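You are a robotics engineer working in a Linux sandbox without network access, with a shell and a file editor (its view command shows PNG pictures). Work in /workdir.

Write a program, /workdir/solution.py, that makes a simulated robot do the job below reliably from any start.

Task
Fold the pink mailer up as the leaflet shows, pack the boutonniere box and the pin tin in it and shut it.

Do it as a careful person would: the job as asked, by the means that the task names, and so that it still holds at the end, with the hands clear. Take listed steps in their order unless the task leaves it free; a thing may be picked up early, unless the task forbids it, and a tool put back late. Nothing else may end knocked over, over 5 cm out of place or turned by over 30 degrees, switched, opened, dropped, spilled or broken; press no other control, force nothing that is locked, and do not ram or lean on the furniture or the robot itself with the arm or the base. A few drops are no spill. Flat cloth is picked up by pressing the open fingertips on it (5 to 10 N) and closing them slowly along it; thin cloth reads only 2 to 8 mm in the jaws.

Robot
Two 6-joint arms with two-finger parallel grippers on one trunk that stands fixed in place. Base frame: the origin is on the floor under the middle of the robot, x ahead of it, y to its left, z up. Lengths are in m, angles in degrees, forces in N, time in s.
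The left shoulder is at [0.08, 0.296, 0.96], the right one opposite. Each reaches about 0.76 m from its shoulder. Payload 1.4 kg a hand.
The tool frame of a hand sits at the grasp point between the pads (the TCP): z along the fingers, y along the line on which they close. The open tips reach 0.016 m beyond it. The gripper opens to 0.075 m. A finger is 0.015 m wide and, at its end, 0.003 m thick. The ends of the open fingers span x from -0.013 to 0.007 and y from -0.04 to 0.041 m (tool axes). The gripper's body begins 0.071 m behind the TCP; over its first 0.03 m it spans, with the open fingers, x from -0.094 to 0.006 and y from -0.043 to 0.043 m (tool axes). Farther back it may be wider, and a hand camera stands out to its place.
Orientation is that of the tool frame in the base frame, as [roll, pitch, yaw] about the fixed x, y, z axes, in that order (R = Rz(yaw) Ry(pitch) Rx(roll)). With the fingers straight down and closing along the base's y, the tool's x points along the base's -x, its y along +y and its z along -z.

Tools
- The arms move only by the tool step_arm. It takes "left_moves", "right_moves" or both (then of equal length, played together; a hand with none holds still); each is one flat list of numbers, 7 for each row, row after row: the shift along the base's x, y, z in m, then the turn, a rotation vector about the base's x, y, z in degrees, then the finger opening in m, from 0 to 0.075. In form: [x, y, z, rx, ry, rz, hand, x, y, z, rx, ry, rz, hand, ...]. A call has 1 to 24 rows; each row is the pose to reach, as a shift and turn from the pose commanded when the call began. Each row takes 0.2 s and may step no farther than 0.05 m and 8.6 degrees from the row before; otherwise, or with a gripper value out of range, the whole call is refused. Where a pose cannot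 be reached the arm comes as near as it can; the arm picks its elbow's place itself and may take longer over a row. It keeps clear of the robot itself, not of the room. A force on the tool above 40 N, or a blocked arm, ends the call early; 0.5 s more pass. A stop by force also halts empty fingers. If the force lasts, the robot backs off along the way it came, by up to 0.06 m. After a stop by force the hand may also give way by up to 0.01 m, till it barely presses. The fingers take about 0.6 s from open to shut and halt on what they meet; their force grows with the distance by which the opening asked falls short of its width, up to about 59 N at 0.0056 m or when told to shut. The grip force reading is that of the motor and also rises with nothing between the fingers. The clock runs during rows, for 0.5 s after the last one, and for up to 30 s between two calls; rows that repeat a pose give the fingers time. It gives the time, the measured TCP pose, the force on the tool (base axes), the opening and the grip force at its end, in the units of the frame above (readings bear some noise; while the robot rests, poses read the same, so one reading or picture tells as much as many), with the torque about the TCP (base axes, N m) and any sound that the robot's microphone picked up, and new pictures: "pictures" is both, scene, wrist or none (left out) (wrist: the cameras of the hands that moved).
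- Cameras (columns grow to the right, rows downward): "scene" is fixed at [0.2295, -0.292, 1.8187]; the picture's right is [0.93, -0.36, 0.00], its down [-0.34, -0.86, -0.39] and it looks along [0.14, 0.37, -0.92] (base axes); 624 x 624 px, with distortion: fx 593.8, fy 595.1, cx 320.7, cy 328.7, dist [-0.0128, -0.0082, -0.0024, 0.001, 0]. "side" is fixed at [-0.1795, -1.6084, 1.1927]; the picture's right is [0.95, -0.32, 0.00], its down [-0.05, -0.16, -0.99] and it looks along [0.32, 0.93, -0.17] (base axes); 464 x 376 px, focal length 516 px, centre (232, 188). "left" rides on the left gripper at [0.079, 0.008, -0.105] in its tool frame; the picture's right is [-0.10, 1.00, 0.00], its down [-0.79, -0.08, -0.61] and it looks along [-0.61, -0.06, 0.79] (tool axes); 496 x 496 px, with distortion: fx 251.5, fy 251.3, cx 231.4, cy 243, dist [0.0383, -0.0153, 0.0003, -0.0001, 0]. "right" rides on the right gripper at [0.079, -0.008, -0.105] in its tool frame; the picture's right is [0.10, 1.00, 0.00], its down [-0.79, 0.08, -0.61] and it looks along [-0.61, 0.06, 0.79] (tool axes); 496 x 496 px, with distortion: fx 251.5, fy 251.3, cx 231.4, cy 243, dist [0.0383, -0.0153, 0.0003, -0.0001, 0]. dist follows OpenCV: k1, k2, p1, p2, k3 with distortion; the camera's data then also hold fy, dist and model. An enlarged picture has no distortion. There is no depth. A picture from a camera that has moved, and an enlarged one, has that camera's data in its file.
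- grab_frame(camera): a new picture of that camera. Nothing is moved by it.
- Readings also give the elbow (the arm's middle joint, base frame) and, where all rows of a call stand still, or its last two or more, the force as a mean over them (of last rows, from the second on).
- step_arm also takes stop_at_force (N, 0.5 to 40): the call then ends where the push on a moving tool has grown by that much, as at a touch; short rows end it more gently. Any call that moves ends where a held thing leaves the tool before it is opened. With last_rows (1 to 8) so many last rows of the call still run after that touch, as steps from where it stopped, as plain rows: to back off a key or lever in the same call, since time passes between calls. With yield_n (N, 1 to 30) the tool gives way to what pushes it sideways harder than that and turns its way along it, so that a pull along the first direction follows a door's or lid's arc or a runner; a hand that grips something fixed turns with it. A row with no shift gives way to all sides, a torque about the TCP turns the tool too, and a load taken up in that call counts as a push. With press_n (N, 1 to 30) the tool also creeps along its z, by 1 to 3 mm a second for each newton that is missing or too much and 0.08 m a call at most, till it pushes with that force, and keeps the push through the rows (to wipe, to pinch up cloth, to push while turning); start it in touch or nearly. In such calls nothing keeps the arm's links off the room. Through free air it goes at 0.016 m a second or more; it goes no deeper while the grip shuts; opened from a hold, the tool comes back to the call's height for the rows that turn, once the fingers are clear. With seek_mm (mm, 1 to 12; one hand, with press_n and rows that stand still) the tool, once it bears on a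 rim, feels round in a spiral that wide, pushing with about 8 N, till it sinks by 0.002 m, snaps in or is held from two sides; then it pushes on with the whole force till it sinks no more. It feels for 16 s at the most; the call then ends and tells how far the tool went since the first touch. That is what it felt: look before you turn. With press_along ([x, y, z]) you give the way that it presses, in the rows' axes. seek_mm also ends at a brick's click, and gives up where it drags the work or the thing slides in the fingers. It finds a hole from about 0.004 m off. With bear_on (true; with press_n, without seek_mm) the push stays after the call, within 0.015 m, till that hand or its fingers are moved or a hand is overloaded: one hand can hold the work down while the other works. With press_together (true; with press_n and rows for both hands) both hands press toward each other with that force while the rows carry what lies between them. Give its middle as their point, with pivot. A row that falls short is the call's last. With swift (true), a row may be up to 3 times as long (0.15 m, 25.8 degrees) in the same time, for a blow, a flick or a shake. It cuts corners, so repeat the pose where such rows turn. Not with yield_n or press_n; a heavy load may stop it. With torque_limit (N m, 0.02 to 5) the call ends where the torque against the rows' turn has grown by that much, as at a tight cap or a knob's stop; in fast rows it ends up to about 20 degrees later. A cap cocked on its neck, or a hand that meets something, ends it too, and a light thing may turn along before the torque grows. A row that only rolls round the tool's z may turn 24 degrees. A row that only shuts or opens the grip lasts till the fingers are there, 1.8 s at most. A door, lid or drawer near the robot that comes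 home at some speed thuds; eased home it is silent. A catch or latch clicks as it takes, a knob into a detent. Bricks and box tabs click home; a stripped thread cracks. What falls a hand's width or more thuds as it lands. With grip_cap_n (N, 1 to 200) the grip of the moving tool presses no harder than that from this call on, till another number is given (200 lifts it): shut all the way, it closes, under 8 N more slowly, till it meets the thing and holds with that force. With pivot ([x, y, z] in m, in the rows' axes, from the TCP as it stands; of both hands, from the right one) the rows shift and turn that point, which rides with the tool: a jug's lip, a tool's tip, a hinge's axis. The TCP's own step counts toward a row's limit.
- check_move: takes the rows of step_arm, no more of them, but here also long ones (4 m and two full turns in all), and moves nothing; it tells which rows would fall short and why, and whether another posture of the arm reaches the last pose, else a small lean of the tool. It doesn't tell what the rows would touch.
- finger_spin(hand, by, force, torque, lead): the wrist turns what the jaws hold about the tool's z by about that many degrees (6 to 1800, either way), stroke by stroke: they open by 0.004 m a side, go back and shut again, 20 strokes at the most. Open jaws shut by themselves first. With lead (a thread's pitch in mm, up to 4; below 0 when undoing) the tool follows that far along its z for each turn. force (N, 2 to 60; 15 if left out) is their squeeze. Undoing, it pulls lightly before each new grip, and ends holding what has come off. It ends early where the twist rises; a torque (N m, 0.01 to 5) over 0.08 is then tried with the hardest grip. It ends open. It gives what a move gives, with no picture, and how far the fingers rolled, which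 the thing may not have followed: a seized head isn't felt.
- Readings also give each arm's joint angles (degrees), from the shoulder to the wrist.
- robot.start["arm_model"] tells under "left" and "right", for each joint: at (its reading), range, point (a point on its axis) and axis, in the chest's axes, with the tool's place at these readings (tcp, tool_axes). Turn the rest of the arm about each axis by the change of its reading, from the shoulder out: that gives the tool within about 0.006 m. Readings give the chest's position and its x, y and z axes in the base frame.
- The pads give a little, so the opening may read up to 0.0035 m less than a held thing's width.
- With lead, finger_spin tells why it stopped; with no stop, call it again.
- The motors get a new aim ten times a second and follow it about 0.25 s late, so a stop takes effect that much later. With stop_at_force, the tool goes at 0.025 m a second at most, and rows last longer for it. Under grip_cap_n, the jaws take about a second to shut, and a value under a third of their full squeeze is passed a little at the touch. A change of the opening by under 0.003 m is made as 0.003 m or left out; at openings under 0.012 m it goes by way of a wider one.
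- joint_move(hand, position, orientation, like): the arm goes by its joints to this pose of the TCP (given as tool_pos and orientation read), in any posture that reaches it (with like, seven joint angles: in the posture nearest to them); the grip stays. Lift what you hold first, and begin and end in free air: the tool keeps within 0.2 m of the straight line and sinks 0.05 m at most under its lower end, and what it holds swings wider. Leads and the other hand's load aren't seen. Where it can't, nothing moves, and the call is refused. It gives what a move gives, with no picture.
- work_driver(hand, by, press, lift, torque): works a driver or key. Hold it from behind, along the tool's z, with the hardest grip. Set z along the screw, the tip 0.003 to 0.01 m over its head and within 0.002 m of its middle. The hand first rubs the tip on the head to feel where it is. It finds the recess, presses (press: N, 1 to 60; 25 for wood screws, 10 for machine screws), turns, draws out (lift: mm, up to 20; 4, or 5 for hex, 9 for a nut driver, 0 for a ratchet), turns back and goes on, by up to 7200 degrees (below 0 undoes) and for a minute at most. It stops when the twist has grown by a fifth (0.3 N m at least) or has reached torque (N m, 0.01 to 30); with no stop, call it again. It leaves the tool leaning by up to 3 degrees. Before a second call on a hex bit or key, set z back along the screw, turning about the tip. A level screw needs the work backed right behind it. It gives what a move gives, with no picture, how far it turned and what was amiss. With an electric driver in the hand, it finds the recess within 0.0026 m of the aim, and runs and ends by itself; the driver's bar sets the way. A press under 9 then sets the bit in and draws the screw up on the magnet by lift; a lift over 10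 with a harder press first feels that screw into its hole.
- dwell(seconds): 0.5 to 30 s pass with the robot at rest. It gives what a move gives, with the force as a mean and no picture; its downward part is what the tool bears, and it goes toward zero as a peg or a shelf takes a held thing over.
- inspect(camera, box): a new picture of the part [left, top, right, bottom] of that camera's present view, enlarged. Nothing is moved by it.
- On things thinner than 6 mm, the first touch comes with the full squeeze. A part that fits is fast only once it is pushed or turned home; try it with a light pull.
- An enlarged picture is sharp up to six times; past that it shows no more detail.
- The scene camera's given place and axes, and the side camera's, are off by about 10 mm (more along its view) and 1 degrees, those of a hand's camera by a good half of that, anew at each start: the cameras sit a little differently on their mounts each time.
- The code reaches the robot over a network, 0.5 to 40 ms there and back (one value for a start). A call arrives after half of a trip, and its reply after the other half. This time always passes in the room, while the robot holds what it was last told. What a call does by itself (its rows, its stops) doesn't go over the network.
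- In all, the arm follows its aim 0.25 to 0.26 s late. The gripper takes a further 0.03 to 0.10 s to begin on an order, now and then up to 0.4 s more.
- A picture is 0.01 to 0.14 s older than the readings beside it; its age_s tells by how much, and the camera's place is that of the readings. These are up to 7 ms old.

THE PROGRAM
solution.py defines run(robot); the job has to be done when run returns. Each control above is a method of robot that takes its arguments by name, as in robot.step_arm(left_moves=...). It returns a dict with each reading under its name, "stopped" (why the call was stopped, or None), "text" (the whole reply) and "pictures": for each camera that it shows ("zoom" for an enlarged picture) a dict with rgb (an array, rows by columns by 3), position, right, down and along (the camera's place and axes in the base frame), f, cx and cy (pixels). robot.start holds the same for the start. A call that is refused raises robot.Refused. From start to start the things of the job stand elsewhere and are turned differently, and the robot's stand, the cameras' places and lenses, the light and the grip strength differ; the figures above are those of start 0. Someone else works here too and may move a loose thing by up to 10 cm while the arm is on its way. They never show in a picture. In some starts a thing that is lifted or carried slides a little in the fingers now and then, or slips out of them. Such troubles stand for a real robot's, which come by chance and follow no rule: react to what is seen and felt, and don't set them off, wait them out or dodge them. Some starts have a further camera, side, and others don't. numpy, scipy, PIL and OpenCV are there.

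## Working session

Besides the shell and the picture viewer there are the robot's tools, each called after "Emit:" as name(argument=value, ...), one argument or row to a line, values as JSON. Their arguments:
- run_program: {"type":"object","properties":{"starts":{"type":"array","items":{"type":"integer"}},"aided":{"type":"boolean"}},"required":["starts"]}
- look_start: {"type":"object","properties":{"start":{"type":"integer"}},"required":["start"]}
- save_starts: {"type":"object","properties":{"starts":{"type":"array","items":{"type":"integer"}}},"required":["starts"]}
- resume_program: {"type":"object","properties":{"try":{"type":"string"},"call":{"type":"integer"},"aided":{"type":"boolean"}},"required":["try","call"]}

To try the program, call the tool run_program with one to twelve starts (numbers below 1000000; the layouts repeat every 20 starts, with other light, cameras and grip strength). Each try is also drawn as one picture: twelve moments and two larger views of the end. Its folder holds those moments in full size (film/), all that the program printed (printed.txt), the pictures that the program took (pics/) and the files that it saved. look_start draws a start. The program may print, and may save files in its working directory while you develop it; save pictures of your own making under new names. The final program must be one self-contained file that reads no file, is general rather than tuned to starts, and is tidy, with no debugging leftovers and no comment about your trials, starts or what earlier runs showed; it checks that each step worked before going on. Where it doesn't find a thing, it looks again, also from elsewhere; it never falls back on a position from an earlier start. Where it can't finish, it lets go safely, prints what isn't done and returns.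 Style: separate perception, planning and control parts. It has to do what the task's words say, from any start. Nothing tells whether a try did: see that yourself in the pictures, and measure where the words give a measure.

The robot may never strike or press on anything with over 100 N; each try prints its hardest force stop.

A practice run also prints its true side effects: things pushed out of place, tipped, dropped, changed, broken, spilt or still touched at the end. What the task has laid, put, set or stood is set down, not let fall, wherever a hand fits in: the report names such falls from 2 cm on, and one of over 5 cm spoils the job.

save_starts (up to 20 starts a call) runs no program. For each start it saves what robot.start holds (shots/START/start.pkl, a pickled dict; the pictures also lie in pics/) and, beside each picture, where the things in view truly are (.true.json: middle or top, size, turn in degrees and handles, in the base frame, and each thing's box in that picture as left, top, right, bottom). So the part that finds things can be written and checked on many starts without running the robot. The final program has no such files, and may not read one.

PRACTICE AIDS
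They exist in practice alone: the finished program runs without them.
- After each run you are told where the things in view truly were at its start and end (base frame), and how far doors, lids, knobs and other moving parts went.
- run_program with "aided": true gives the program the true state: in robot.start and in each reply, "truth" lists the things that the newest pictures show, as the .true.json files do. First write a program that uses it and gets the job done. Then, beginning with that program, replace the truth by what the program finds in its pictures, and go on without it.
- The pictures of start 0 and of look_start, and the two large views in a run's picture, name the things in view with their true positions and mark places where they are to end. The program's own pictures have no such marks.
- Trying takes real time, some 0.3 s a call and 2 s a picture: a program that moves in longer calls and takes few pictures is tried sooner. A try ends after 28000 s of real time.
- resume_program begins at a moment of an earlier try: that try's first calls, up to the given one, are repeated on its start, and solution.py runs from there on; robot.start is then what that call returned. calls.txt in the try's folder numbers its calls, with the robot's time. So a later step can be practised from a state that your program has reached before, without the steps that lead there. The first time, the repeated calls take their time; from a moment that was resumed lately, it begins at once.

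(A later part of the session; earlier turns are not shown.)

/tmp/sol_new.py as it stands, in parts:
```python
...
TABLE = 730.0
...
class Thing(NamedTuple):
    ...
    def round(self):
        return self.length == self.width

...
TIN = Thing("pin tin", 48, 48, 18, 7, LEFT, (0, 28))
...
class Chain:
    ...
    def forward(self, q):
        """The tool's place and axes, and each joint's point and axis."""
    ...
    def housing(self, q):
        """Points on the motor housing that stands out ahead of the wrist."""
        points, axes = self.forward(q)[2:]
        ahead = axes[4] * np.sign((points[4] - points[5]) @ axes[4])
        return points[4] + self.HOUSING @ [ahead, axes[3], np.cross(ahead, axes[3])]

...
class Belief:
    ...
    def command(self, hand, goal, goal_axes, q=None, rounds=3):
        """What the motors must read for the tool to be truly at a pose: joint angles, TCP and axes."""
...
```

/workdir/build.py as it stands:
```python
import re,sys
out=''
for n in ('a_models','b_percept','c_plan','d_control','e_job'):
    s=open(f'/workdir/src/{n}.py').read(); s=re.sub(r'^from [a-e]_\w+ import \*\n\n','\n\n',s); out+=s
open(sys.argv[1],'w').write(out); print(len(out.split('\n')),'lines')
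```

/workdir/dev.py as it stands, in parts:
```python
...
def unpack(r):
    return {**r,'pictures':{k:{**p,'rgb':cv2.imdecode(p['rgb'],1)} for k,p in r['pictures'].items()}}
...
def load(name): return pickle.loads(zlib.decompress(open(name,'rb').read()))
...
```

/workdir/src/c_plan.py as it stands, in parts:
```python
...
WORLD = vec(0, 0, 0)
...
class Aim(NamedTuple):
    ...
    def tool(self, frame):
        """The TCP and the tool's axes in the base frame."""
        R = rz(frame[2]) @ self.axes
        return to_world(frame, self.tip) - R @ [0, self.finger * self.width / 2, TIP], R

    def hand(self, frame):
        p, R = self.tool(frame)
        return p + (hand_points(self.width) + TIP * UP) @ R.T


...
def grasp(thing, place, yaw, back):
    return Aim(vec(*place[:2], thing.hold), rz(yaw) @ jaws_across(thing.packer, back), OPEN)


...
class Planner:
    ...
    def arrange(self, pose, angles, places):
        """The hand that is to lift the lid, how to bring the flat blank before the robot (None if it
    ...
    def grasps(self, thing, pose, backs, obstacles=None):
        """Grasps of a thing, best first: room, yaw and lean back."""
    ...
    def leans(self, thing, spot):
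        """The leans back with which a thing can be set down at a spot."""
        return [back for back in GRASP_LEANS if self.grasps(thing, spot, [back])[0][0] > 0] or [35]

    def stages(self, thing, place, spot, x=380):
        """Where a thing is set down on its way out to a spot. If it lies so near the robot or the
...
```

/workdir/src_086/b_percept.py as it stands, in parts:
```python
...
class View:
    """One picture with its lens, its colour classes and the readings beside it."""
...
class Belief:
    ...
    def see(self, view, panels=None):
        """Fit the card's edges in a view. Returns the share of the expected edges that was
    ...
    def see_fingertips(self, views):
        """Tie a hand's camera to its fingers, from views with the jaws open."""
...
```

Emit:
resume_program(
  try="086_start62",
  call=536,
  aided=true,
)

```text
start 62: the program ran to its end; ended at 950 s after 100 calls; force stops 0; side effects: mailer is still touched; picture: runs/090_start62/film.png
truly, at the start (base frame, m): pink mailer middle [0.298, 0.032, 0.731], turned -97.0 degrees; boutonniere box middle [0.458, -0.185, 0.742], turned -48.0 degrees; pink mailer inside top [0.302, 0.031, 0.733], turned -97.0 degrees; pin tin middle [0.448, 0.316, 0.739], turned 1.0 degrees; pink mailer left wall top middle [0.318, 0.188, 0.731], turned to 0.0 degrees (shut 90.0, open 0.0); pink mailer left outer wall middle [0.313, 0.152, 0.731], turned to -0.0 degrees (shut 90.0, open 0.0); pink mailer left inner wall middle [0.322, 0.223, 0.731], turned to 0.0 degrees (shut 90.0, open 0.0); pink mailer left back ear middle [0.399, 0.13, 0.731], turned to 0.0 degrees (shut 90.0, open 0.0); pink mailer left front ear middle [0.225, 0.152, 0.731], turned to -0.0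 degrees (shut 90.0, open 0.0); pink mailer left lid wing middle [0.486, 0.11, 0.731], turned to 0.0 degrees (shut 90.0, open 0.0); pink mailer back wall middle [0.387, 0.021, 0.731], turned to -0.0 degrees (shut 90.0, open 0.0); pink mailer front wall middle [0.21, 0.043, 0.731], turned to 0.0 degrees (shut 90.0, open 0.0); pink mailer lid middle [0.473, 0.01, 0.731], turned to -0.0 degrees (shut 90.0, open 0.0); short cream rose middle [0.286, 0.483, 0.808], turned -90.0 degrees; pink mailer right back ear middle [0.372, -0.088, 0.731], turned to 0.0 degrees (shut 90.0, open 0.0); pink mailer tuck flap middle [0.556, 0.0, 0.731], turned to -0.0 degrees (shut 90.0, open 0.0)
truly, at the end (base frame, m): pink mailer middle [0.433, -0.012, 0.731], turned -85.0 degrees; boutonniere box middle [0.655, -0.242, 0.742], turned 0.0 degrees; pink mailer inside top [0.437, -0.012, 0.733], turned -85.0 degrees; pin tin middle [0.54, 0.222, 0.739], turned 2.0 degrees; pink mailer right front ear middle [0.408, -0.099, 0.764], turned to 91.4 degrees (shut 90.0, open 0.0); pink mailer right back ear middle [0.473, -0.093, 0.764], turned to 92.3 degrees (shut 90.0, open 0.0); pink mailer front wall middle [0.376, -0.017, 0.764], turned to 87.9 degrees (shut 90.0, open 0.0); pink mailer right outer wall middle [0.443, -0.133, 0.732], turned to 0.5 degrees (shut 90.0, open 0.0); pink mailer back wall middle [0.491, -0.007, 0.764], turned to 87.9 degrees (shut 90.0, open 0.0); pink mailer right wall top middle [0.446, -0.168, 0.732], turned to -1.2 degrees (shut 90.0, open 0.0); pink mailer left inner wall middle [0.426, 0.069, 0.766], turned to 99.0 degrees (shut 90.0, open 0.0); pink mailer right lid wing middle [0.485, -0.107, 0.85], turned to 22.5 degrees (shut 90.0, open 0.0);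 pink mailer lid middle [0.485, -0.008, 0.851], turned to 8.8 degrees (shut 90.0, open 0.0); pink mailer left front ear middle [0.394, 0.07, 0.764], turned to 89.5 degrees (shut 90.0, open 0.0); pink mailer left outer wall middle [0.426, 0.076, 0.764], turned to 89.6 degrees (shut 90.0, open 0.0); pink mailer left wall top middle [0.426, 0.073, 0.797], turned to 80.2 degrees (shut 90.0, open 0.0)
truly, parts that move: pink mailer left wall top turns from 90 (shut) to 0 (open) degrees: 0 at the start, 0 to 98.3 on the way, 80.2 at the end; pink mailer left outer wall turns from 90 (shut) to 0 (open) degrees: -0 at the start, -0 to 91.7 on the way, 89.6 at the end; pink mailer left inner wall turns from 90 (shut) to 0 (open) degrees: 0 at the start, 0 to 109.7 on the way, 99 at the end; pink mailer left back ear turns from 90 (shut) to 0 (open) degrees: 0 at the start, 0 to 101.9 on the way, 89.5 at the end; pink mailer left front ear turns from 90 (shut) to 0 (open) degrees: -0 at the start, -0 to 127.3 on the way, 89.5 at the end; pink mailer left lid wing turns from 90 (shut) to 0 (open) degrees: 0 at the start, -1.5 to 0 on the way, -1.4 at the end; pink mailer back wall turns from 90 (shut) to 0 (open) degrees: -0 at the start, -0 to 88.2 on the way, 87.9 at the end; pink mailer front wall turns from 90 (shut) to 0 (open) degrees: 0 at the start, 0 to 87.9 on the way, 87.9 at the end
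side wall done [434.6  -7.7   5.5] d[1.3 4.4 0.8] F=90(88) B=90(88) L=7 lFE=90 lBE=90 lO=90 lT=80(47?!) lI=99 rFE=92 rBE=92 rI=21 rW=24
```

```bash
cd /workdir; python3 build.py solution.py; ls runs | tail -4
```

```text
2647 lines
089_start12
089_start32
089_start72
090_start62
```

```bash
cd /workdir && cut -c1-230 runs/090_start62/log.txt | head -50; for s in 72 32 12; do echo; cut -c1-230 runs/089_start$s/log.txt | head -60; done
```

```text
[495 t821] TRUE [434.  -16.    2.9] {'lBE': 92.5, 'lO': 46, 'rBE': 92.5, 'lT': 0.8, 'rT': -1.3, 'rI': 20.9, 'lI': 26.1, 'rW': 22.5, 'B': 87.7, 'lFE': 91.4, 'L': 11.5, 'K': -1.0, 'F': 87.0, 'rFE': 91.5}
[497 t821] look  sl [99, 83] [435.2 -11.4   3.6] d[1.2 4.7 0.7] F=87 B=88 L=11 lFE=92 lBE=93 lO=47 lI=26 rFE=92 rBE=93 rI=21 rW=23 cpu0.2
[513 t842] look square_walls>lean_back_wall>check sl [99, 85] [435.5 -11.1   3.6] d[1.3 4.9 0.8] F=87 B=83 L=11 lFE=92 lBE=93 lO=46 lI=26 rFE=92 rBE=93 rI=20 rW=23 cpu0.4
[516 t847] look crease>near>approach l [82] [436.1 -11.7   3.6] d[2.  4.3 0.8] F=87 B=83 L=11 lFE=92 lBE=93 lO=47 lI=26 rFE=92 rBE=92 rI=20 rW=23 cpu0.1
[529 t861] follow side_wall>crease l aim [-12.   67.1  68.4] tip [-10.9  66.1  70.8] lead [ -8.2   3.  -13.2] F [0.0, 0.4, 6.4]
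[536 t878] look side_wall>check_crease sl [98, 73] [435.3 -11.5   3.8] d[1.1 4.4 0.9] F=87 B=84 L=11 lFE=91 lBE=89 lO=44(41) lT=37(47!) lI=35(26!) rFE=92 rBE=92 rI=21 rW=24 cpu0.6
[538 t878] look side_wall>check_crease sl [99, 79] [435.3 -11.5   3.8] d[1.1 4.4 0.9] F=86 B=84 L=11 lFE=91 lBE=89 lO=43(41) lT=40(47!) lI=32(26) rFE=92 rBE=92 rI=20 rW=24 cpu0.2
[555 t902] look square_walls>lean_back_wall>check sl [98, 89] [434.8 -11.    4.5] d[1.1 4.3 0.8] F=86 B=89 L=11 lFE=91 lBE=89 lO=42 lT=44(47?) lI=28(26?) rFE=92 rBE=92 rI=21 rW=23 cpu0.4
[576 t928] follow side_wall>roll l aim [-12.   71.   20.3] tip [-11.9  69.1  20.1] lead [-4.9  8.1 -2.6] F [-0.6, 0.7, 0.1]
[577 t929] NOTE stopped in row 2 (left hand): the held thing left the tool; the commanded pose is now the measured o stopped in row 2 (left hand): the held thing left the tool; the commanded pose is now the measured one side_wall>
[581 t934] jaws side_wall>roll>latch l 2 9 -> 10.4 
[584 t938] NOTE  heard: click, click side_wall>roll>latch
[587 t943] jaws side_wall>roll>latch l 18 200 -> 17.9 
[588 t944] jaws side_wall>roll l 26 200 -> 25.8 
[592 t950] look side_wall>check_roll sl [96, 69] [434.6  -7.7   5.5] d[1.3 4.4 0.8] F=88 B=88 L=9 lFE=91(90) lBE=89 lO=90 lT=80(47?!) lI=99 rFE=92 rBE=92 rI=21 rW=24 cpu0.4

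[0 t0] ===== 0 find the mailer
[3 t4] look survey s [86] [409.8 143.7 -25.1] d[-12.2  -5.3  -0.1]  cpu0.0
[10 t18] calibrate 0.6691919191919192 [np.float64(0.91), np.float64(0.79), np.float64(0.79), np.float64(0.86), np.float64(0.06), np.float64(0.92), np.float64(0.09), np.float64(0.92), np.float64(0.73), np.float64(0.93), np.float64(
[11 t22] find survey bou None [ 509.  -146.    10.5] true [ 515. -144.   11.   12.]
[11 t22] find survey pin None [453.5 407.5   0. ] true [456. 414.  99.   9.]
[14 t22] look survey slr [85, 88, 100] [420.8 143.5 -25.5] d[-1.3 -5.6 -0.6]  cpu0.2
[14 t22] ===== 1 slide the mailer before the robot
[18 t37] find position>park>pick bou right [ 511.5 -148.5   10.5] true [ 515. -144.   11.   12.]
[24 t45] jaws position>park>pick r 30 15 -> 45.1 
[32 t54] jaws position>park>set_down r 54 200 -> 54.1 
[38 t68] find position>park>pick pin left [459. 412.   0.] true [456. 414.  99.   9.]
[43 t73] NOTE stopped in row 2 (left hand): the force on the tool passed its limit at 42 N (the readings are from  ol passed its limit at 42 N (the readings are from after the stop); the commanded pose is now the measured one posi
[44 t74] BACK OFF ('left', 'right')  stopped in row 2 (left hand): the force on the tool passed its limit at 42 N (the readings are from 
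[51 t83] look find_again slr [86, 81, 99] [420.2 142.8 -25.4] d[-1.9 -6.3 -0.5]  cpu0.3
[55 t99] find position>park>pick pin left [460.5 410.    0. ] true [456. 414.  99.   9.]
[60 t104] BACK OFF ('left', 'right')  something is in the way
[67 t113] look find_again slr [86, 90, 99] [420.4 142.2 -25.4] d[-1.7 -7.  -0.5]  cpu0.2
[71 t129] find position>park>pick pin left [460.5 409.    0. ] true [456. 414.  99.   9.]
[76 t134] BACK OFF ('left', 'right')  something is in the way
[83 t145] look find_again slr [85, 79, 99] [420.4 141.7 -25.4] d[-1.6 -7.5 -0.5]  cpu0.2
[87 t160] find position>park>pick pin left [460.5 409.    0. ] true [456. 414.  99.   9.]
[94 t170] jaws position>park>pick l 32 15 -> 46.7 
[102 t177] NOTE stopped in row 1 (left hand): the force on the tool passed its limit at 40 N (the readings are from  ol passed its limit at 40 N (the readings are from after the stop); the commanded pose is now the measured one po
[103 t178] BACK OFF ('left', 'right')  stopped in row 1 (left hand): the force on the tool passed its limit at 40 N (the readings are from 
[111 t193] look find_again slr [81, 80, 98] [416.2 123.6 -21. ] d[-1.6 -7.7 -0.6]  cpu0.2
[115 t205] find position>park>pick pin left None true [462. 407. 103.   9.]
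[117 t209] find pick>locate>seek pin None None true [462. 407. 103.   9.]
[119 t214] find pick>locate>seek pin None [462.  396.5   0. ] true [462. 407. 103.   9.]
[122 t221] check left hand would fall short: row 3, 4 (row 3: joint 4 at its end (1 is at the shoulder); short by 0.058 m and 167.0 degrees; another posture of the arm
[126 t226] find position>park>pick pin left [465. 403.   0.] true [462. 407. 103.   9.]
[133 t235] jaws position>park>pick l 32 15 -> 46.4 
[135 t238] NOTE stopped in row 9 (left hand): the force on the tool passed its limit at 40 N (the readings are from  ol passed its limit at 40 N (the readings are from after the stop); the commanded pose is now the measured one po
[136 t239] BACK OFF ('left', 'right')  stopped in row 9 (left hand): the force on the tool passed its limit at 40 N (the readings are from 
[137 t240] NOTE  (row 1: joint 4 at its end (1 is at the shoulder);  0.009 m and 3.0 degrees) back_off
[144 t252] UNFINISHED stopped in row 9 (left hand): the force on the tool passed its limit at 40 N (the readings are from after the stop); the commanded pose is now the measured one

[0 t0] ===== 0 find the mailer
[3 t4] look survey s [99] [436.9 142.2 -24.3] d[14.9 -6.8  0.7]  cpu0.0
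[10 t18] calibrate 0.9135228402643738 [np.float64(0.91), np.float64(0.8), np.float64(0.91), np.float64(0.89), np.float64(0.96), np.float64(0.94), np.float64(0.98), np.float64(0.94), np.float64(1.0), np.float64(0.93), np.float64(0.
[11 t22] find survey bou None [ 511. -146.   11.] true [ 515. -144.   11.   12.]
[11 t22] find survey pin None [457.5 409.    0. ] true [456. 414.  99.   9.]
[14 t22] look survey slr [98, 99, 100] [420.2 147.  -25.3] d[-1.9 -2.  -0.4]  cpu0.2
[14 t22] ===== 1 slide the mailer before the robot
[18 t34] find position>park>pick bou right [ 511.  -144.    10.5] true [ 515. -144.   11.   12.]
[23 t41] jaws position>park>pick r 30 15 -> 45.3 
[29 t48] jaws position>park>set_down r 54 200 -> 54.3 
[31 t54] UNFINISHED parked

[0 t0] ===== 0 find the mailer
[3 t4] look survey s [88] [422.  143.1 -25.3] d[-0.  -5.9 -0.3]  cpu0.1
[10 t18] calibrate 0.9588827416628247 [np.float64(0.96), np.float64(0.93), np.float64(0.98), np.float64(0.96), np.float64(0.96), np.float64(0.96), np.float64(0.96), np.float64(0.96), np.float64(0.99), np.float64(0.98), np.float64(
[11 t21] find survey bou None [ 509.5 -146.5   10. ] true [ 515. -144.   11.   12.]
[11 t21] find survey pin None [456. 408.   0.] true [456. 414.  99.   9.]
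[14 t21] look survey slr [91, 99, 95] [419.5 144.1 -25.4] d[-2.6 -5.  -0.6]  cpu0.2
[14 t21] ===== 1 slide the mailer before the robot
[18 t34] find position>park>pick bou right [ 509.5 -148.    10.5] true [ 515. -144.   11.   12.]
[25 t42] jaws position>park>pick r 30 15 -> 45.1 
[31 t49] jaws position>park>set_down r 54 200 -> 54.1 
[33 t55] UNFINISHED parked
```

View /workdir/runs/089_start72/film.png

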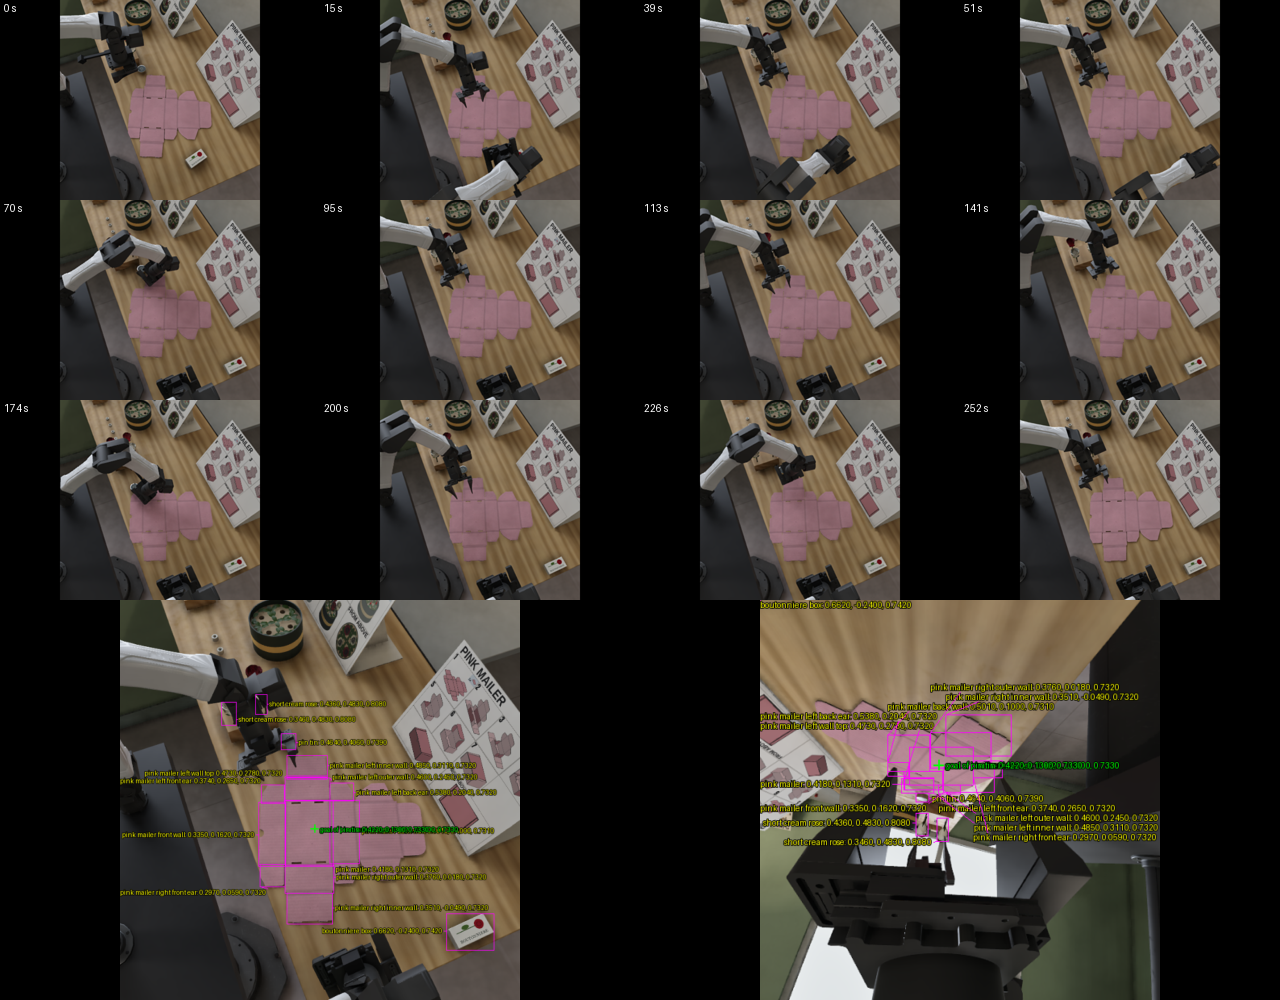

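```bash
cd /workdir && grep calibrate runs/089_start72/log.txt | sed 's/np.float64//g'; sed -n 34,48p runs/089_start72/calls.txt | cut -c1-260; ls runs/089_start72/pics | grep png | tr '\n' ' ' | cut -c1-900; ls runs/089_start72/film; sed -n '/def settle/,/^    def /p;/def over/,/^    def /p;/def way_over/,/^    def /p;/def can_reach/,/^    def /p' src/d_control.py; grep -n "def hand_points" -A22 src/a_models.py; grep -n "def housing" -A14 src/a_models.py
```

```text
[10 t18] calibrate 0.6691919191919192 [(0.91), (0.79), (0.79), (0.86), (0.06), (0.92), (0.09), (0.92), (0.73), (0.93), (0.61), (0.89)]
34 60.0 s step_arm
35 64.1 s check_move
36 67.1 s step_arm
37 68.0 s step_arm
38 68.1 s grab_frame
39 69.7 s step_arm
40 70.4 s step_arm
41 71.3 s step_arm
42 72.3 s step_arm
43 73.3 s step_arm
44 74.0 s step_arm
45 76.8 s step_arm
46 80.9 s step_arm
47 82.2 s step_arm
48 83.0 s step_arm
000_left.png 000_right.png 000_scene.png 000_side.png 002_scene.png 003_zoom.png 005_left.png 005_right.png 006_left.png 006_right.png 008_left.png 008_right.png 009_left.png 009_right.png 011_left.png 011_right.png 012_left.png 012_right.png 015_zoom.png 016_left.png 017_zoom.png 022_right.png 047_left.png 061_zoom.png 062_left.png 063_zoom.png 068_left.png 081_zoom.png 082_left.png 083_zoom.png 088_left.png 100_zoom.png 101_left.png 102_zoom.png 107_left.png 132_zoom.png 133_left.png 134_zoom.png 139_left.png 141_scene.png 143_scene.png 151_left.png 
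00_0s.png
01_15s.png
02_39s.png
03_51s.png
04_70s.png
05_95s.png
06_113s.png
07_141s.png
08_174s.png
09_200s.png
10_226s.png
11_252s.png
    def can_reach(self, hand, aim, height, frame):
        rows = self.way_over(hand, aim, height, frame)
        try:
            return "fall short" not in self.robot.check_move(**{hand + "_moves": self._numbers(hand, rows)})["text"]
        except self.robot.Refused:
            return False

    # ---- motions

    def resync(self, hand):
    def settle(self, hand, aim, frame=None):
        """Bring the tip to rest on an aim in free air."""
        self.move(hand, [aim], frame, step=8)
        for _ in range(3):
            if np.abs(aim.tip - self.tip(hand, aim.finger, frame)).max() < 0.8:
                break
            self.resync(hand)
            self.move(hand, [aim], frame, step=8)
        if norm(aim.tip - self.tip(hand, aim.finger, frame)) > 8:
            raise Blocked("something is in the way")

    def aloft(self, hand, aim, height, frame=None):
    def way_over(self, hand, aim, height, frame=None):
        """Rows that reach an aim from above, crossing no lower than height. A wide turn goes the
        way round that the joints allow."""
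        now, chain = self.here(hand), self.belief.chains[hand]
        first = self.aloft(hand, now, height) if now.tip[2] < height - 5 else self.sent[hand]
        last, middle = self.aloft(hand, aim, height, frame), []
        if norm(rotvec(last[1] @ first[1].T)) > 110:
            halfway = (chain.inverse(*first[:2])[0] + chain.inverse(*last[:2])[0]) / 2
            middle = [((first[0] + last[0]) / 2, chain.forward(halfway)[1], last[2])]
        return [first, *middle, last, self.row_for(hand, aim, frame)]

    def over(self, hand, aim, height=150.0, frame=None):
    def over(self, hand, aim, height=150.0, frame=None):
        self.play({hand: self.way_over(hand, aim, height, frame)})
        self.resync(hand)

    def touch(self, hand, aim, frame=None):
200:def hand_points(width):
201-    """Points on the gripper, its camera and the wrist, in tool axes from between the tips."""
202-    points = []
203-    for d in (0, 8, 16, 28, 40, 49, 58, 70):
204-        flare = np.interp(d, [0, 40, 58], [6, 46, 94])
205-        y = width / 2 + np.interp(d, [0, 28, 70], [2, 7, 25])
206-        points += [(x, s * y, -d) for x in np.linspace(-flare, 6, int(flare / 15) + 2) for s in (1, -1)]
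207-    points += [(x, y, -d) for d in (80, 105) for x in (-94, -60, -27, 6) for y in (-42, 0, 42)]
208-    points += [(-44 + 36 * np.cos(a), 36 * np.sin(a), -d)
209-               for d in range(130, 261, 32) for a in np.arange(6) * np.pi / 3]
210-    points += [(x, y, -d) for x in (65, 105) for y in (-20, 20) for d in (118, 152)]
211-    return np.array(points, float)
212-
213-
214-class Chain:
215-    """Kinematics of one arm, from the robot's own description."""
216-
217-    MOVING = [0, 1, 3, 4, 5, 6]
218-    STIFFNESS = vec(280, 380, 280, 19, 15, 10)
219-    MASSES = vec(1.2, 1.0, 0.4, 0.4, 0.6)
220-    HOUSING = np.mgrid[0:57:28, -29:30:29, -31:32:31].reshape(3, -1).T
221-
222-    def __init__(self, start, hand):
271:    def housing(self, q):
272-        """Points on the motor housing that stands out ahead of the wrist."""
273-        points, axes = self.forward(q)[2:]
274-        ahead = axes[4] * np.sign((points[4] - points[5]) @ axes[4])
275-        return points[4] + self.HOUSING @ [ahead, axes[3], np.cross(ahead, axes[3])]
276-
277-    def weight(self, q):
278-        """Gravity's torque on each joint in N m."""
279-        p, R, points, axes = self.forward(q)
280-        centres = np.vstack([(points[1:4] + points[2:5]) / 2, points[5], p + R @ [-40, 0, -100]])
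281-        levers = np.cross(centres[None] - points[:, None], -9.8e-3 * UP)
282-        borne = np.arange(5)[None] >= np.arange(6)[:, None] - 1
283-        return np.einsum("jk,jkc,jc->j", borne * self.MASSES, levers, axes)
284-
285-    def shifted(self, q, change, p, R):
```

```bash
cd /workdir && python3 - <<'EOF'
import cv2,numpy as np,json
d='runs/089_start72/'
ims=[cv2.imread(d+f) for f in ('film/04_70s.png','film/08_174s.png','film/10_226s.png','pics/047_left.png','pics/107_left.png','pics/151_left.png','pics/008_left.png','pics/009_left.png','pics/012_left.png')]
print([i.shape for i in ims])
ims=[cv2.resize(i,(600,600)) for i in ims]
cv2.imwrite('m72.png',np.vstack([np.hstack(ims[k:k+3]) for k in (0,3,6)]))
for n in ('047','107','151'):
    j=json.load(open(d+f'pics/{n}_left.json')); print({k:j[k] for k in j if k in('position','along','right','down')})
EOF
cat > t72d.py <<'EOF'
import sys; sys.argv=sys.argv[:1]
from dev import *
job,*_=load('runs/089_start72/ck1.z'); P=job.planner
pl=job.places[TIN]; l,s,m=P.arrange(job.belief.pose,job.belief.angles,job.places); print(m)
st=P.stages(TIN,pl,m[TIN]); print(st)
print(np.round(P.grasps(TIN,pl,P.leans(TIN,st[0]))[:5]))
for yaw,back in ((-80,-28),(-60,-28),(-100,-28),(80,35),(100,35)):
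    a=grasp(TIN,pl,yaw,back); q,p,R=job.belief.command('left',*a.tool(WORLD),rounds=1)
    h=a.hand(WORLD); ho=P.chains['left'].housing(q); print(yaw,back,q,'hand low',np.sort(h[:,2]-TABLE)[:30:3].round(),'housing',(ho[:,2]-TABLE).min(), 'wrist',P.chains['left'].forward(q)[2][3:])
EOF
python3 t72d.py
```

```text
[(400, 640, 3), (400, 640, 3), (400, 640, 3), (496, 496, 3), (496, 496, 3), (496, 496, 3), (496, 496, 3), (496, 496, 3), (496, 496, 3)]
{'position': [0.458, 0.4346, 0.9057], 'right': [0.9098, 0.3971, -0.1205], 'down': [0.4139, -0.89, 0.1914], 'along': [-0.0313, -0.224, -0.9741]}
{'position': [0.4635, 0.438, 0.908], 'right': [0.9118, 0.3931, -0.1189], 'down': [0.4092, -0.8936, 0.1846], 'along': [-0.0337, -0.217, -0.9755]}
{'position': [0.4719, 0.4223, 0.9088], 'right': [0.9919, 0.0633, -0.1101], 'down': [0.0839, -0.9772, 0.1948], 'along': [-0.0953, -0.2025, -0.9747]}
{Thing(name='boutonniere box', length=90, width=46, height=24, hold=11, packer='right', berth=(3, -27)): array([ 660., -247.,    0.]), Thing(name='pin tin', length=48, width=48, height=18, hold=7, packer='left', berth=(0, 28)): array([588., 263.,   0.])}
[array([380. , 311.2,   0. ]), array([588., 263.,   0.])]
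[[  -8.  -60.  -28.]
 [  -9.  -80.  -28.]
 [  -9. -100.  -28.]
 [ -12.  100.   35.]
 [ -14.  -40.  -28.]]
-80 -28 [  2.1  53.8  90.9  41.7 117.3 -76.4] hand low [ 4.  7. 11. 14. 17. 17. 21. 21. 24. 25.] housing 105.97145341579858 wrist [[483.2 284.6 950.9]
 [514.3 283.5 873. ]
 [472.2 301.3 846.1]]
-60 -28 [  0.   63.9  70.2  60.8 114.  -56.8] hand low [ 4.  7. 11. 14. 17. 17. 21. 21. 24. 25.] housing 92.82851695448494 wrist [[534.7 299.6 948.8]
 [553.9 299.7 867.2]
 [507.4 314.1 846.2]]
-100 -28 [  2.3  45.1 109.3  21.5 117.7 -98.7] hand low [ 4.  7. 11. 14. 17. 17. 21. 21. 24. 25.] housing 119.21816097183284 wrist [[426.5 285.1 951.1]
 [471.2 283.4 880.1]
 [434.7 301.3 846.1]]
80 35 [ -6.   40.2 108.2  20.7 123.5  70.7] hand low [ 4. 10. 17. 22. 26. 33. 36. 42. 44. 44.] housing 158.6674006769549 wrist [[427.7 338.5 984.3]
 [480.2 344.1 919.1]
 [445.1 360.  882.7]]
100 35 [ -5.6  46.8  94.9  41.3 124.9  95.3] hand low [ 4. 10. 17. 22. 26. 33. 36. 42. 44. 44.] housing 145.57778038134188 wrist [[469.3 340.4 985.5]
 [504.7 343.9 909.5]
 [461.9 360.  882.7]]
```

View /workdir/m72.png

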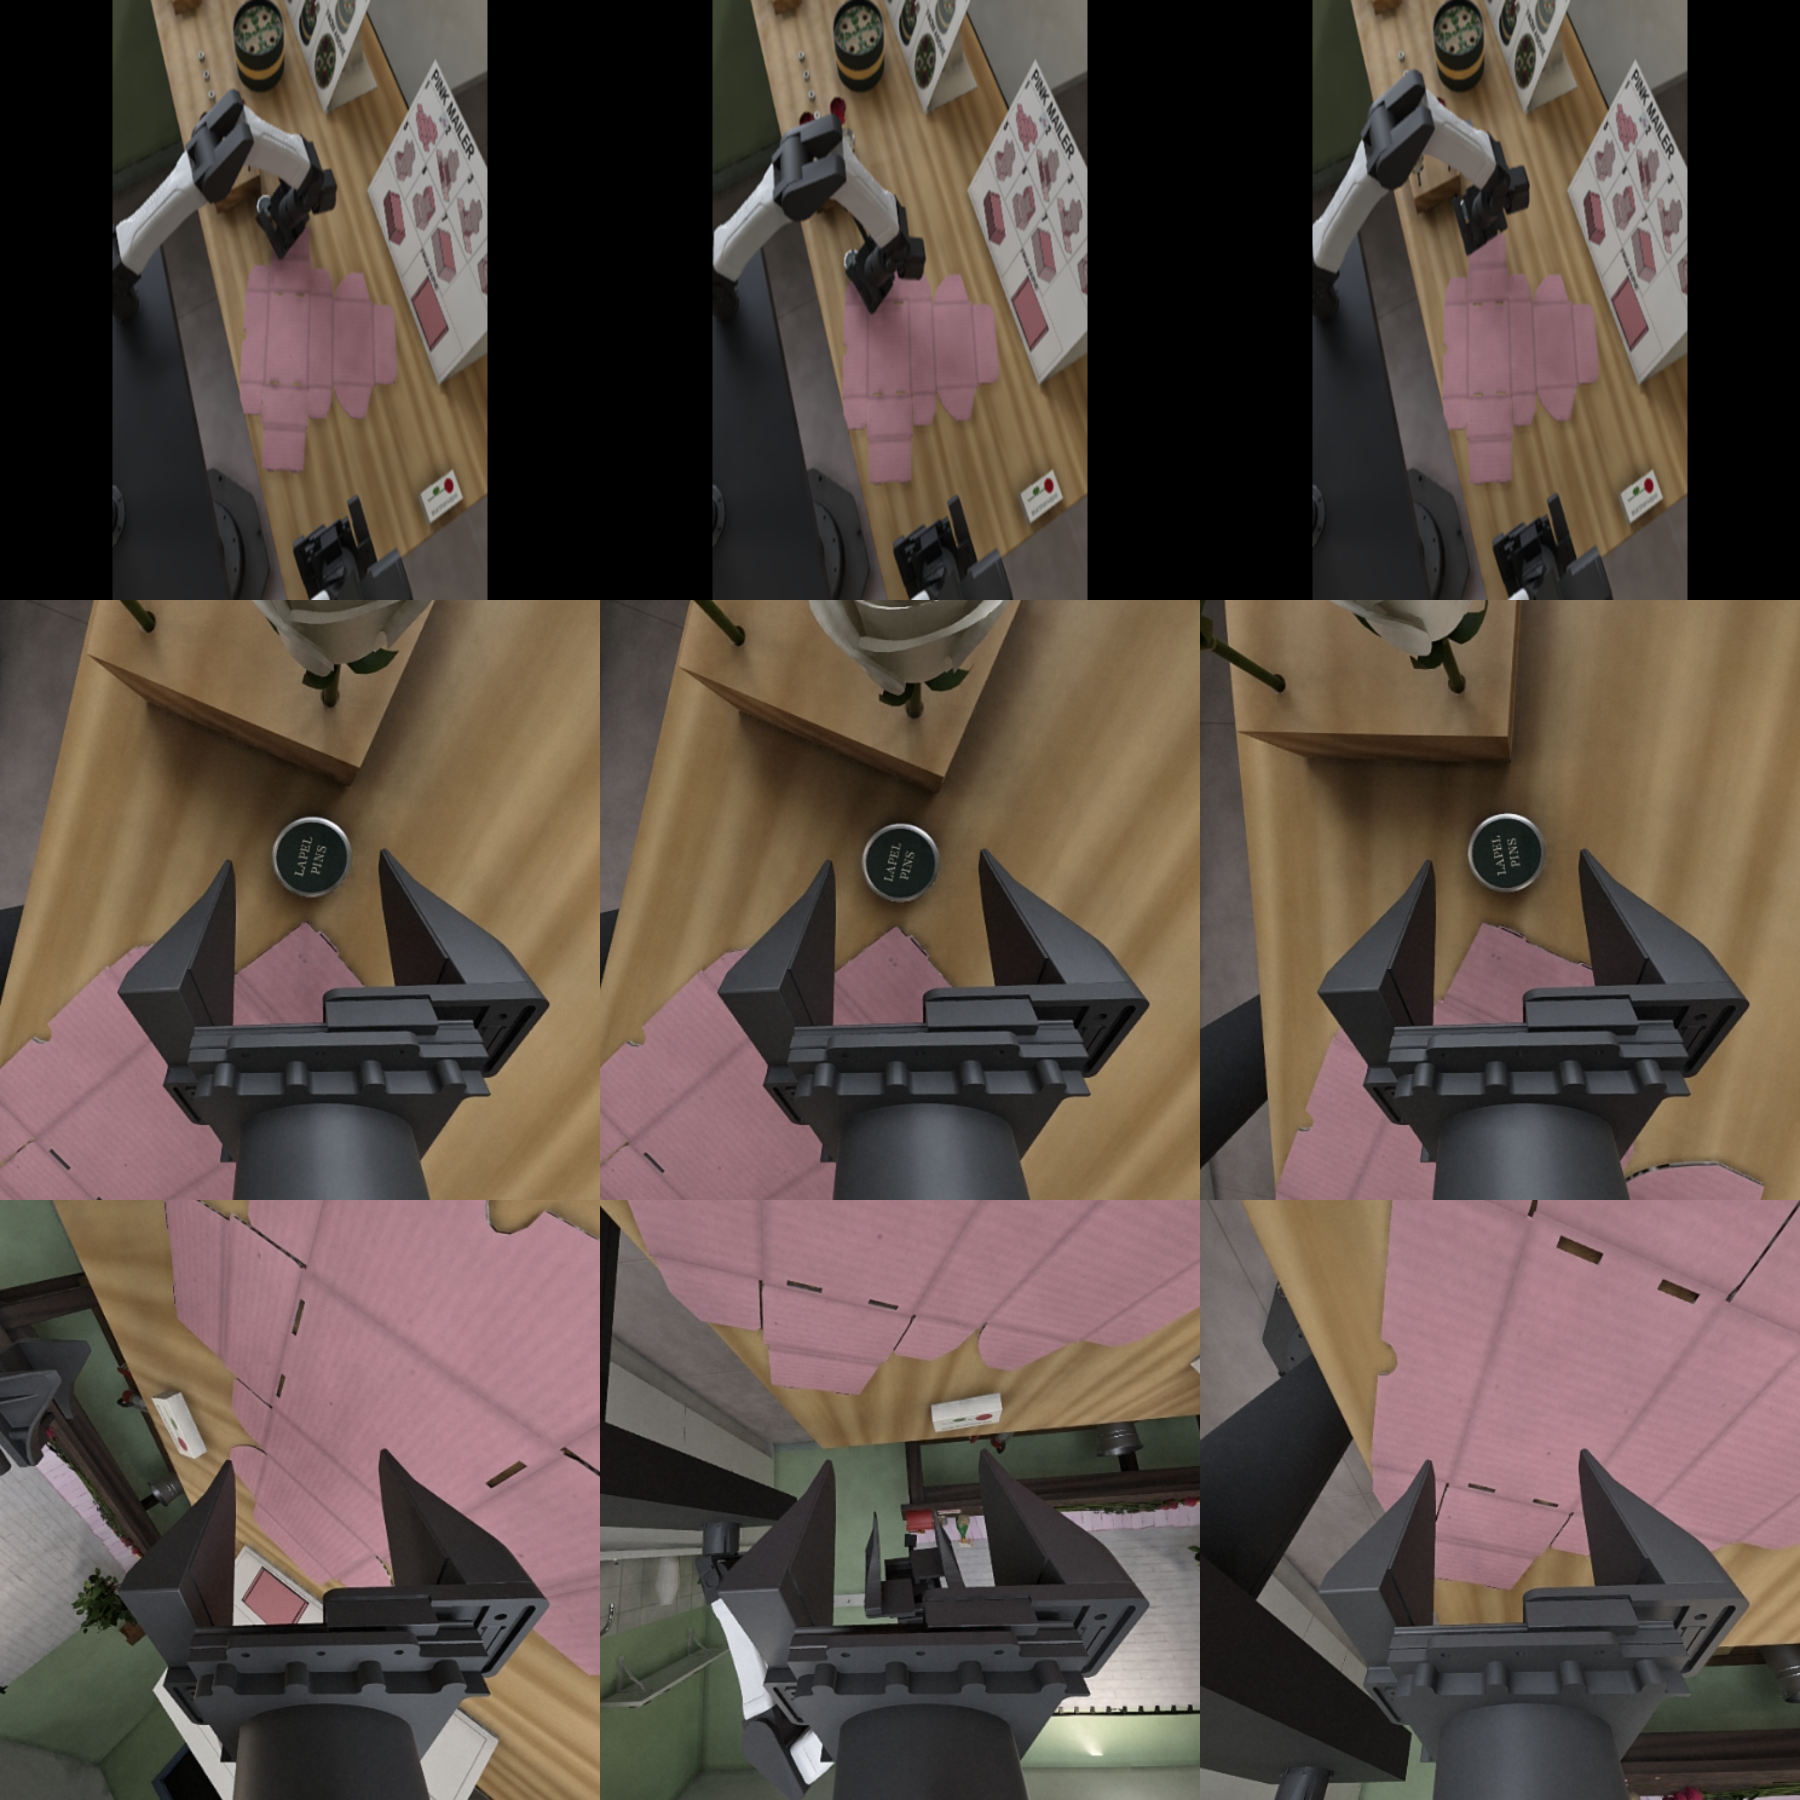

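```bash
cd /workdir && sed -n '/    def see(self/,/^class /p' src/b_percept.py | head -150; cat > t72e.py <<'EOF'
import sys; sys.argv=sys.argv[:1]
from dev import *
job,*_=load('runs/089_start72/ck1.z')
pre,shots=pickle.load(open('runs/089_start72/cal1.pkl','rb')); b=job.belief
print([k for k in b.__dict__])
b.x,b.P=pre[0].copy(),pre[1].copy()
V=[View('left',unpack(r)['pictures']['left'],r) for r in shots]
b.see_fingertips(V)
ims=[]
for v in V:
    print(b.see(v))
    ims.append(np.hstack([v.rgb[...,::-1],np.dstack([v.pink,v.wood,v.robot]).clip(0,1)*255]).astype(np.uint8))
cv2.imwrite('m72.png',np.vstack([np.hstack(ims[k:k+2]) for k in (0,2,4)]))
EOF
python3 t72e.py
```

```text
    def see(self, view, panels=None):
        """Fit the card's edges in a view. Returns the share of the expected edges that was
        found; a fit that finds too few is dropped."""
        if view.hand:
            self._renew_local(view)
        information, x, P = np.linalg.inv(self.P), self.x.copy(), self.P
        share, widest = 0.0, None
        for step in range(8):
            uv, normals, band, J, scale = self._model(view, x, panels)
            if len(uv) < 12:
                share = 0.0
                break
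            doubt = np.sqrt(np.einsum("ni,ij,nj->n", J, self.P, J)).clip(0, 20)
            reach = np.maximum(2.6 * doubt * 0.6 ** step, 2.5 + 0.6 * scale)
            widest = reach.max() / (2.5 + 0.6 * scale.max())
            offsets, found = find_steps(view, uv, normals, band, reach)
            noise, dx = np.hypot(0.35, 0.3 * scale), np.zeros(len(x))
            for tighten in (1, 0.6, 0.35, 0.2):
                tolerance = np.maximum(reach * tighten * 0.6, 1.3 * noise)
                weight = found / (1 + ((offsets - J @ dx) / tolerance) ** 2) ** 2
                weight /= 8 * np.maximum(noise, tolerance / 3) ** 2
                P = np.linalg.inv(information + J.T @ (J * weight[:, None]))
                dx = P @ (J.T @ (weight * offsets) - information @ (x - self.x))
            x += dx
            good = found & (np.abs(offsets - J @ dx) < 2.5 * noise)
            free = sample(view.robot, uv + normals * (band[:, None] + 4)) < 0.5
            share = good.sum() / max((free | good).sum(), 20)
            if widest <= 1 and np.abs(J @ dx).max() < 1.5:
                break
        if share > 0.4:
            self.x, self.P = x, (P + P.T) / 2
        self.place(view)
        return share

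    def _support(self, views, x, names):
        """How strongly the views show the named panels where the state x puts them."""
        frames, panels, support = self.frames(x), [NAMES.index(k) for k in names], 0.0
        faces = np.vstack([self.faces[i] @ frames[i][0].T + frames[i][1] for i in panels])
        ups = np.vstack([np.tile(frames[i][0][:, 2], (len(self.faces[i]), 1)) for i in panels])
        for view in views:
            points, uv, normals, band, _ = self.outline.edges(frames, view, panels)
            if len(uv):
                reach = 1.5 + 2.2 * norm(view.pull(points, normals), 1)
                offsets, found = find_steps(view, uv, normals, band, reach)
                free = sample(view.robot, uv + normals * (band[:, None] + 4)) < 0.5
                support += (found * (1 - 0.6 * (offsets / reach) ** 2)).sum() - 0.3 * (free & ~found).sum()
            uv, rays = view.project(faces), faces - view.position
            facing = np.interp(np.abs((rays * ups).sum(1)) / norm(rays, 1), [0.12, 0.35], [0, 1]) * view.holds(uv)
            if len(uv):
                support -= 1.5 * facing @ (sample(view.pink, uv) + sample(view.robot, uv) < 0.35)
        return support

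    def update(self, views, doubtful):
        """Take in views of the mailer. Each doubtful hinge is first tried at all the angles
        that it may have, so that the fit starts near the right one. Returns the views' shares."""
        if doubtful:
            trial = self.clone()
            firm = [i for i, k in enumerate(NAMES) if not set(lineage(k)) & set(doubtful)]
            for view in views:
                trial.see(view, panels=firm)
            for view in views:
                trial.place(view)
            for hinge in sorted(doubtful, key=HINGES.index):
                index, (low, high) = 3 + HINGES.index(hinge), doubtful[hinge]
                names = [k for k in NAMES if [h for h in lineage(k) if h in doubtful][-1:] == [hinge]]
                angles, scores = np.arange(low, high + 1, 2.0), []
                for trial.x[index] in angles:
                    surprise = abs(trial.x[index] - self.x[index]) / self.spread(hinge)
                    scores.append(trial._support(views, trial.x, names) - 1.5 * min(surprise, 4))
                trial.x[index] = angles[np.argmax(scores)]
                self.expect(hinge, trial.x[index], 3)
        return [self.see(view) for view in views]

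    def see_fingertips(self, views):
        """Tie a hand's camera to its fingers, from views with the jaws open."""
        hand, errors = views[0].hand, []
        for view in views:
            self.place(view)
            tool, axes = self.true_tool(hand, *view.arm)
            tips = tool + np.array([(6, s * (view.width / 2 + 1.2), TIP) for s in (-1, 1)]) @ axes.T
            expected = view.project(tips)
            found = [find_fingertip(view, uv) for uv in expected]
            errors.append([np.full(2, np.nan) if f is None else f - e for f, e in zip(found, expected)])
        errors = np.array(errors).reshape(len(views), 4)
        if np.isnan(errors).all(0).any():
            return
        tips = tips.repeat(2, 0)
        pull = view.pull(tips, np.tile(np.eye(2), (2, 1)))
        J = np.zeros((4, len(self.x)))
        J[:, self.ARM[hand]:self.ARM[hand] + 6] = -np.hstack(
            [pull @ axes, np.radians(np.cross(tips - view.position, pull)) @ axes])
        gain = self.P @ J.T @ np.linalg.inv(J @ self.P @ J.T + 0.35 ** 2 * np.eye(4))
        self.x, self.P = self.x + gain @ np.nanmedian(errors, 0), self.P - gain @ J @ self.P

    def search(self, view, turns):
        """Find the mailer's pose anywhere on the table by its silhouette, at the headings given."""
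        self.place(view)
        cell, half = 4.0, 85
        xs, ys = np.arange(-200, 1100, cell), np.arange(-650, 800, cell)
        evidence = view.from_above(view.pink - view.wood, xs, ys)
        best = (-np.inf, None)
        for heading in turns:
            x = self.x.copy()
            x[2] = heading
            shape = np.zeros((2 * half + 1, 2 * half + 1), np.float32)
            for (R, t), panel in zip(self.frames(x), PANELS.values()):
                corners = view.cast(np.array([(*c, CARD) for c in panel[3]]) @ R.T + t)
                cells = ((corners - x[:2]) / cell + half)[:, ::-1]
                cv2.fillConvexPoly(shape, np.round(cells * 16).astype(np.int32), 1.0, shift=4)
            _, score, _, (j, i) = cv2.minMaxLoc(cv2.matchTemplate(evidence, shape, cv2.TM_CCORR))
            if score / shape.sum() > best[0]:
                best = (score / shape.sum(), vec(xs[i + half], ys[j + half], heading))
        return best[1]


def find_thing(view, thing, middle, span, floor=0.0):
    """Look for the box or the tin within span of a place, on the table or on the mailer's floor.
    Returns its x, y and yaw, or None."""
    cell, half = 2.0, 17 if thing.round else 33
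    xs, ys = (np.arange(c - r - half * cell, c + r + half * cell, cell) for c, r in zip(middle, span))
    white, warm, pink, wood = (view.from_above(image, xs, ys, TABLE + floor + thing.height)
                               for image in (view.white, view.warm, view.pink, view.wood))
    grid = np.moveaxis(np.mgrid[-half:half + 1, -half:half + 1], 0, -1) * cell
    radius = norm(grid, 2)

    def mean(image, mask):
        return cv2.matchTemplate(image, (mask / mask.sum()).astype(np.float32), cv2.TM_CCORR)

    def amid(out):
        return 0.3 + 0.7 * mean(pink if floor else wood, (out > 6) & (out < 16))

    def tin():
        """A grey disc. The box has as little colour, but is brighter."""
        out = radius - thing.width / 2
        disc = cv2.matchTemplate(warm, (out > 0).astype(np.float32), cv2.TM_CCOEFF_NORMED).clip(0, 1)
        dark = 1 - mean(white, out < -6) if floor else 1
        yield disc * (1 - mean(warm.clip(0, 1), out < -4)) * dark * amid(out), 0

    def box():
        """A white oblong with a red rose on it."""
        rose = np.pad(mean(pink, radius < 7) * mean(white, (radius > 13) & (radius < 16)), half)
        rose = cv2.dilate(rose, np.ones((3, 3), np.uint8))
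        for yaw in range(-90, 90, 6):
            local = grid @ rz(yaw)[:2, :2]
            out = (np.abs(local) - [thing.length / 2, thing.width / 2]).max(2)
            oblong = mean(white, out < -2) - mean(white, (out > 3) & (out < 12))
            roses = np.minimum(norm(local - BOX_ROSE, 2), norm(local + BOX_ROSE, 2)) < 2.5
            yield oblong * amid(out) + 1.8 * oblong.clip(0, 0.5) * mean(rose, roses), yaw

    match, yaw = max((tin if thing.round else box)(), key=lambda pair: pair[0].max())
['chains', 'outline', 'faces', 'x', 'P', 'seen_at']
0.9126637554585153
0.7933333333333333
0.04411764705882353
0.08264462809917356
0.7272727272727273
0.0
```

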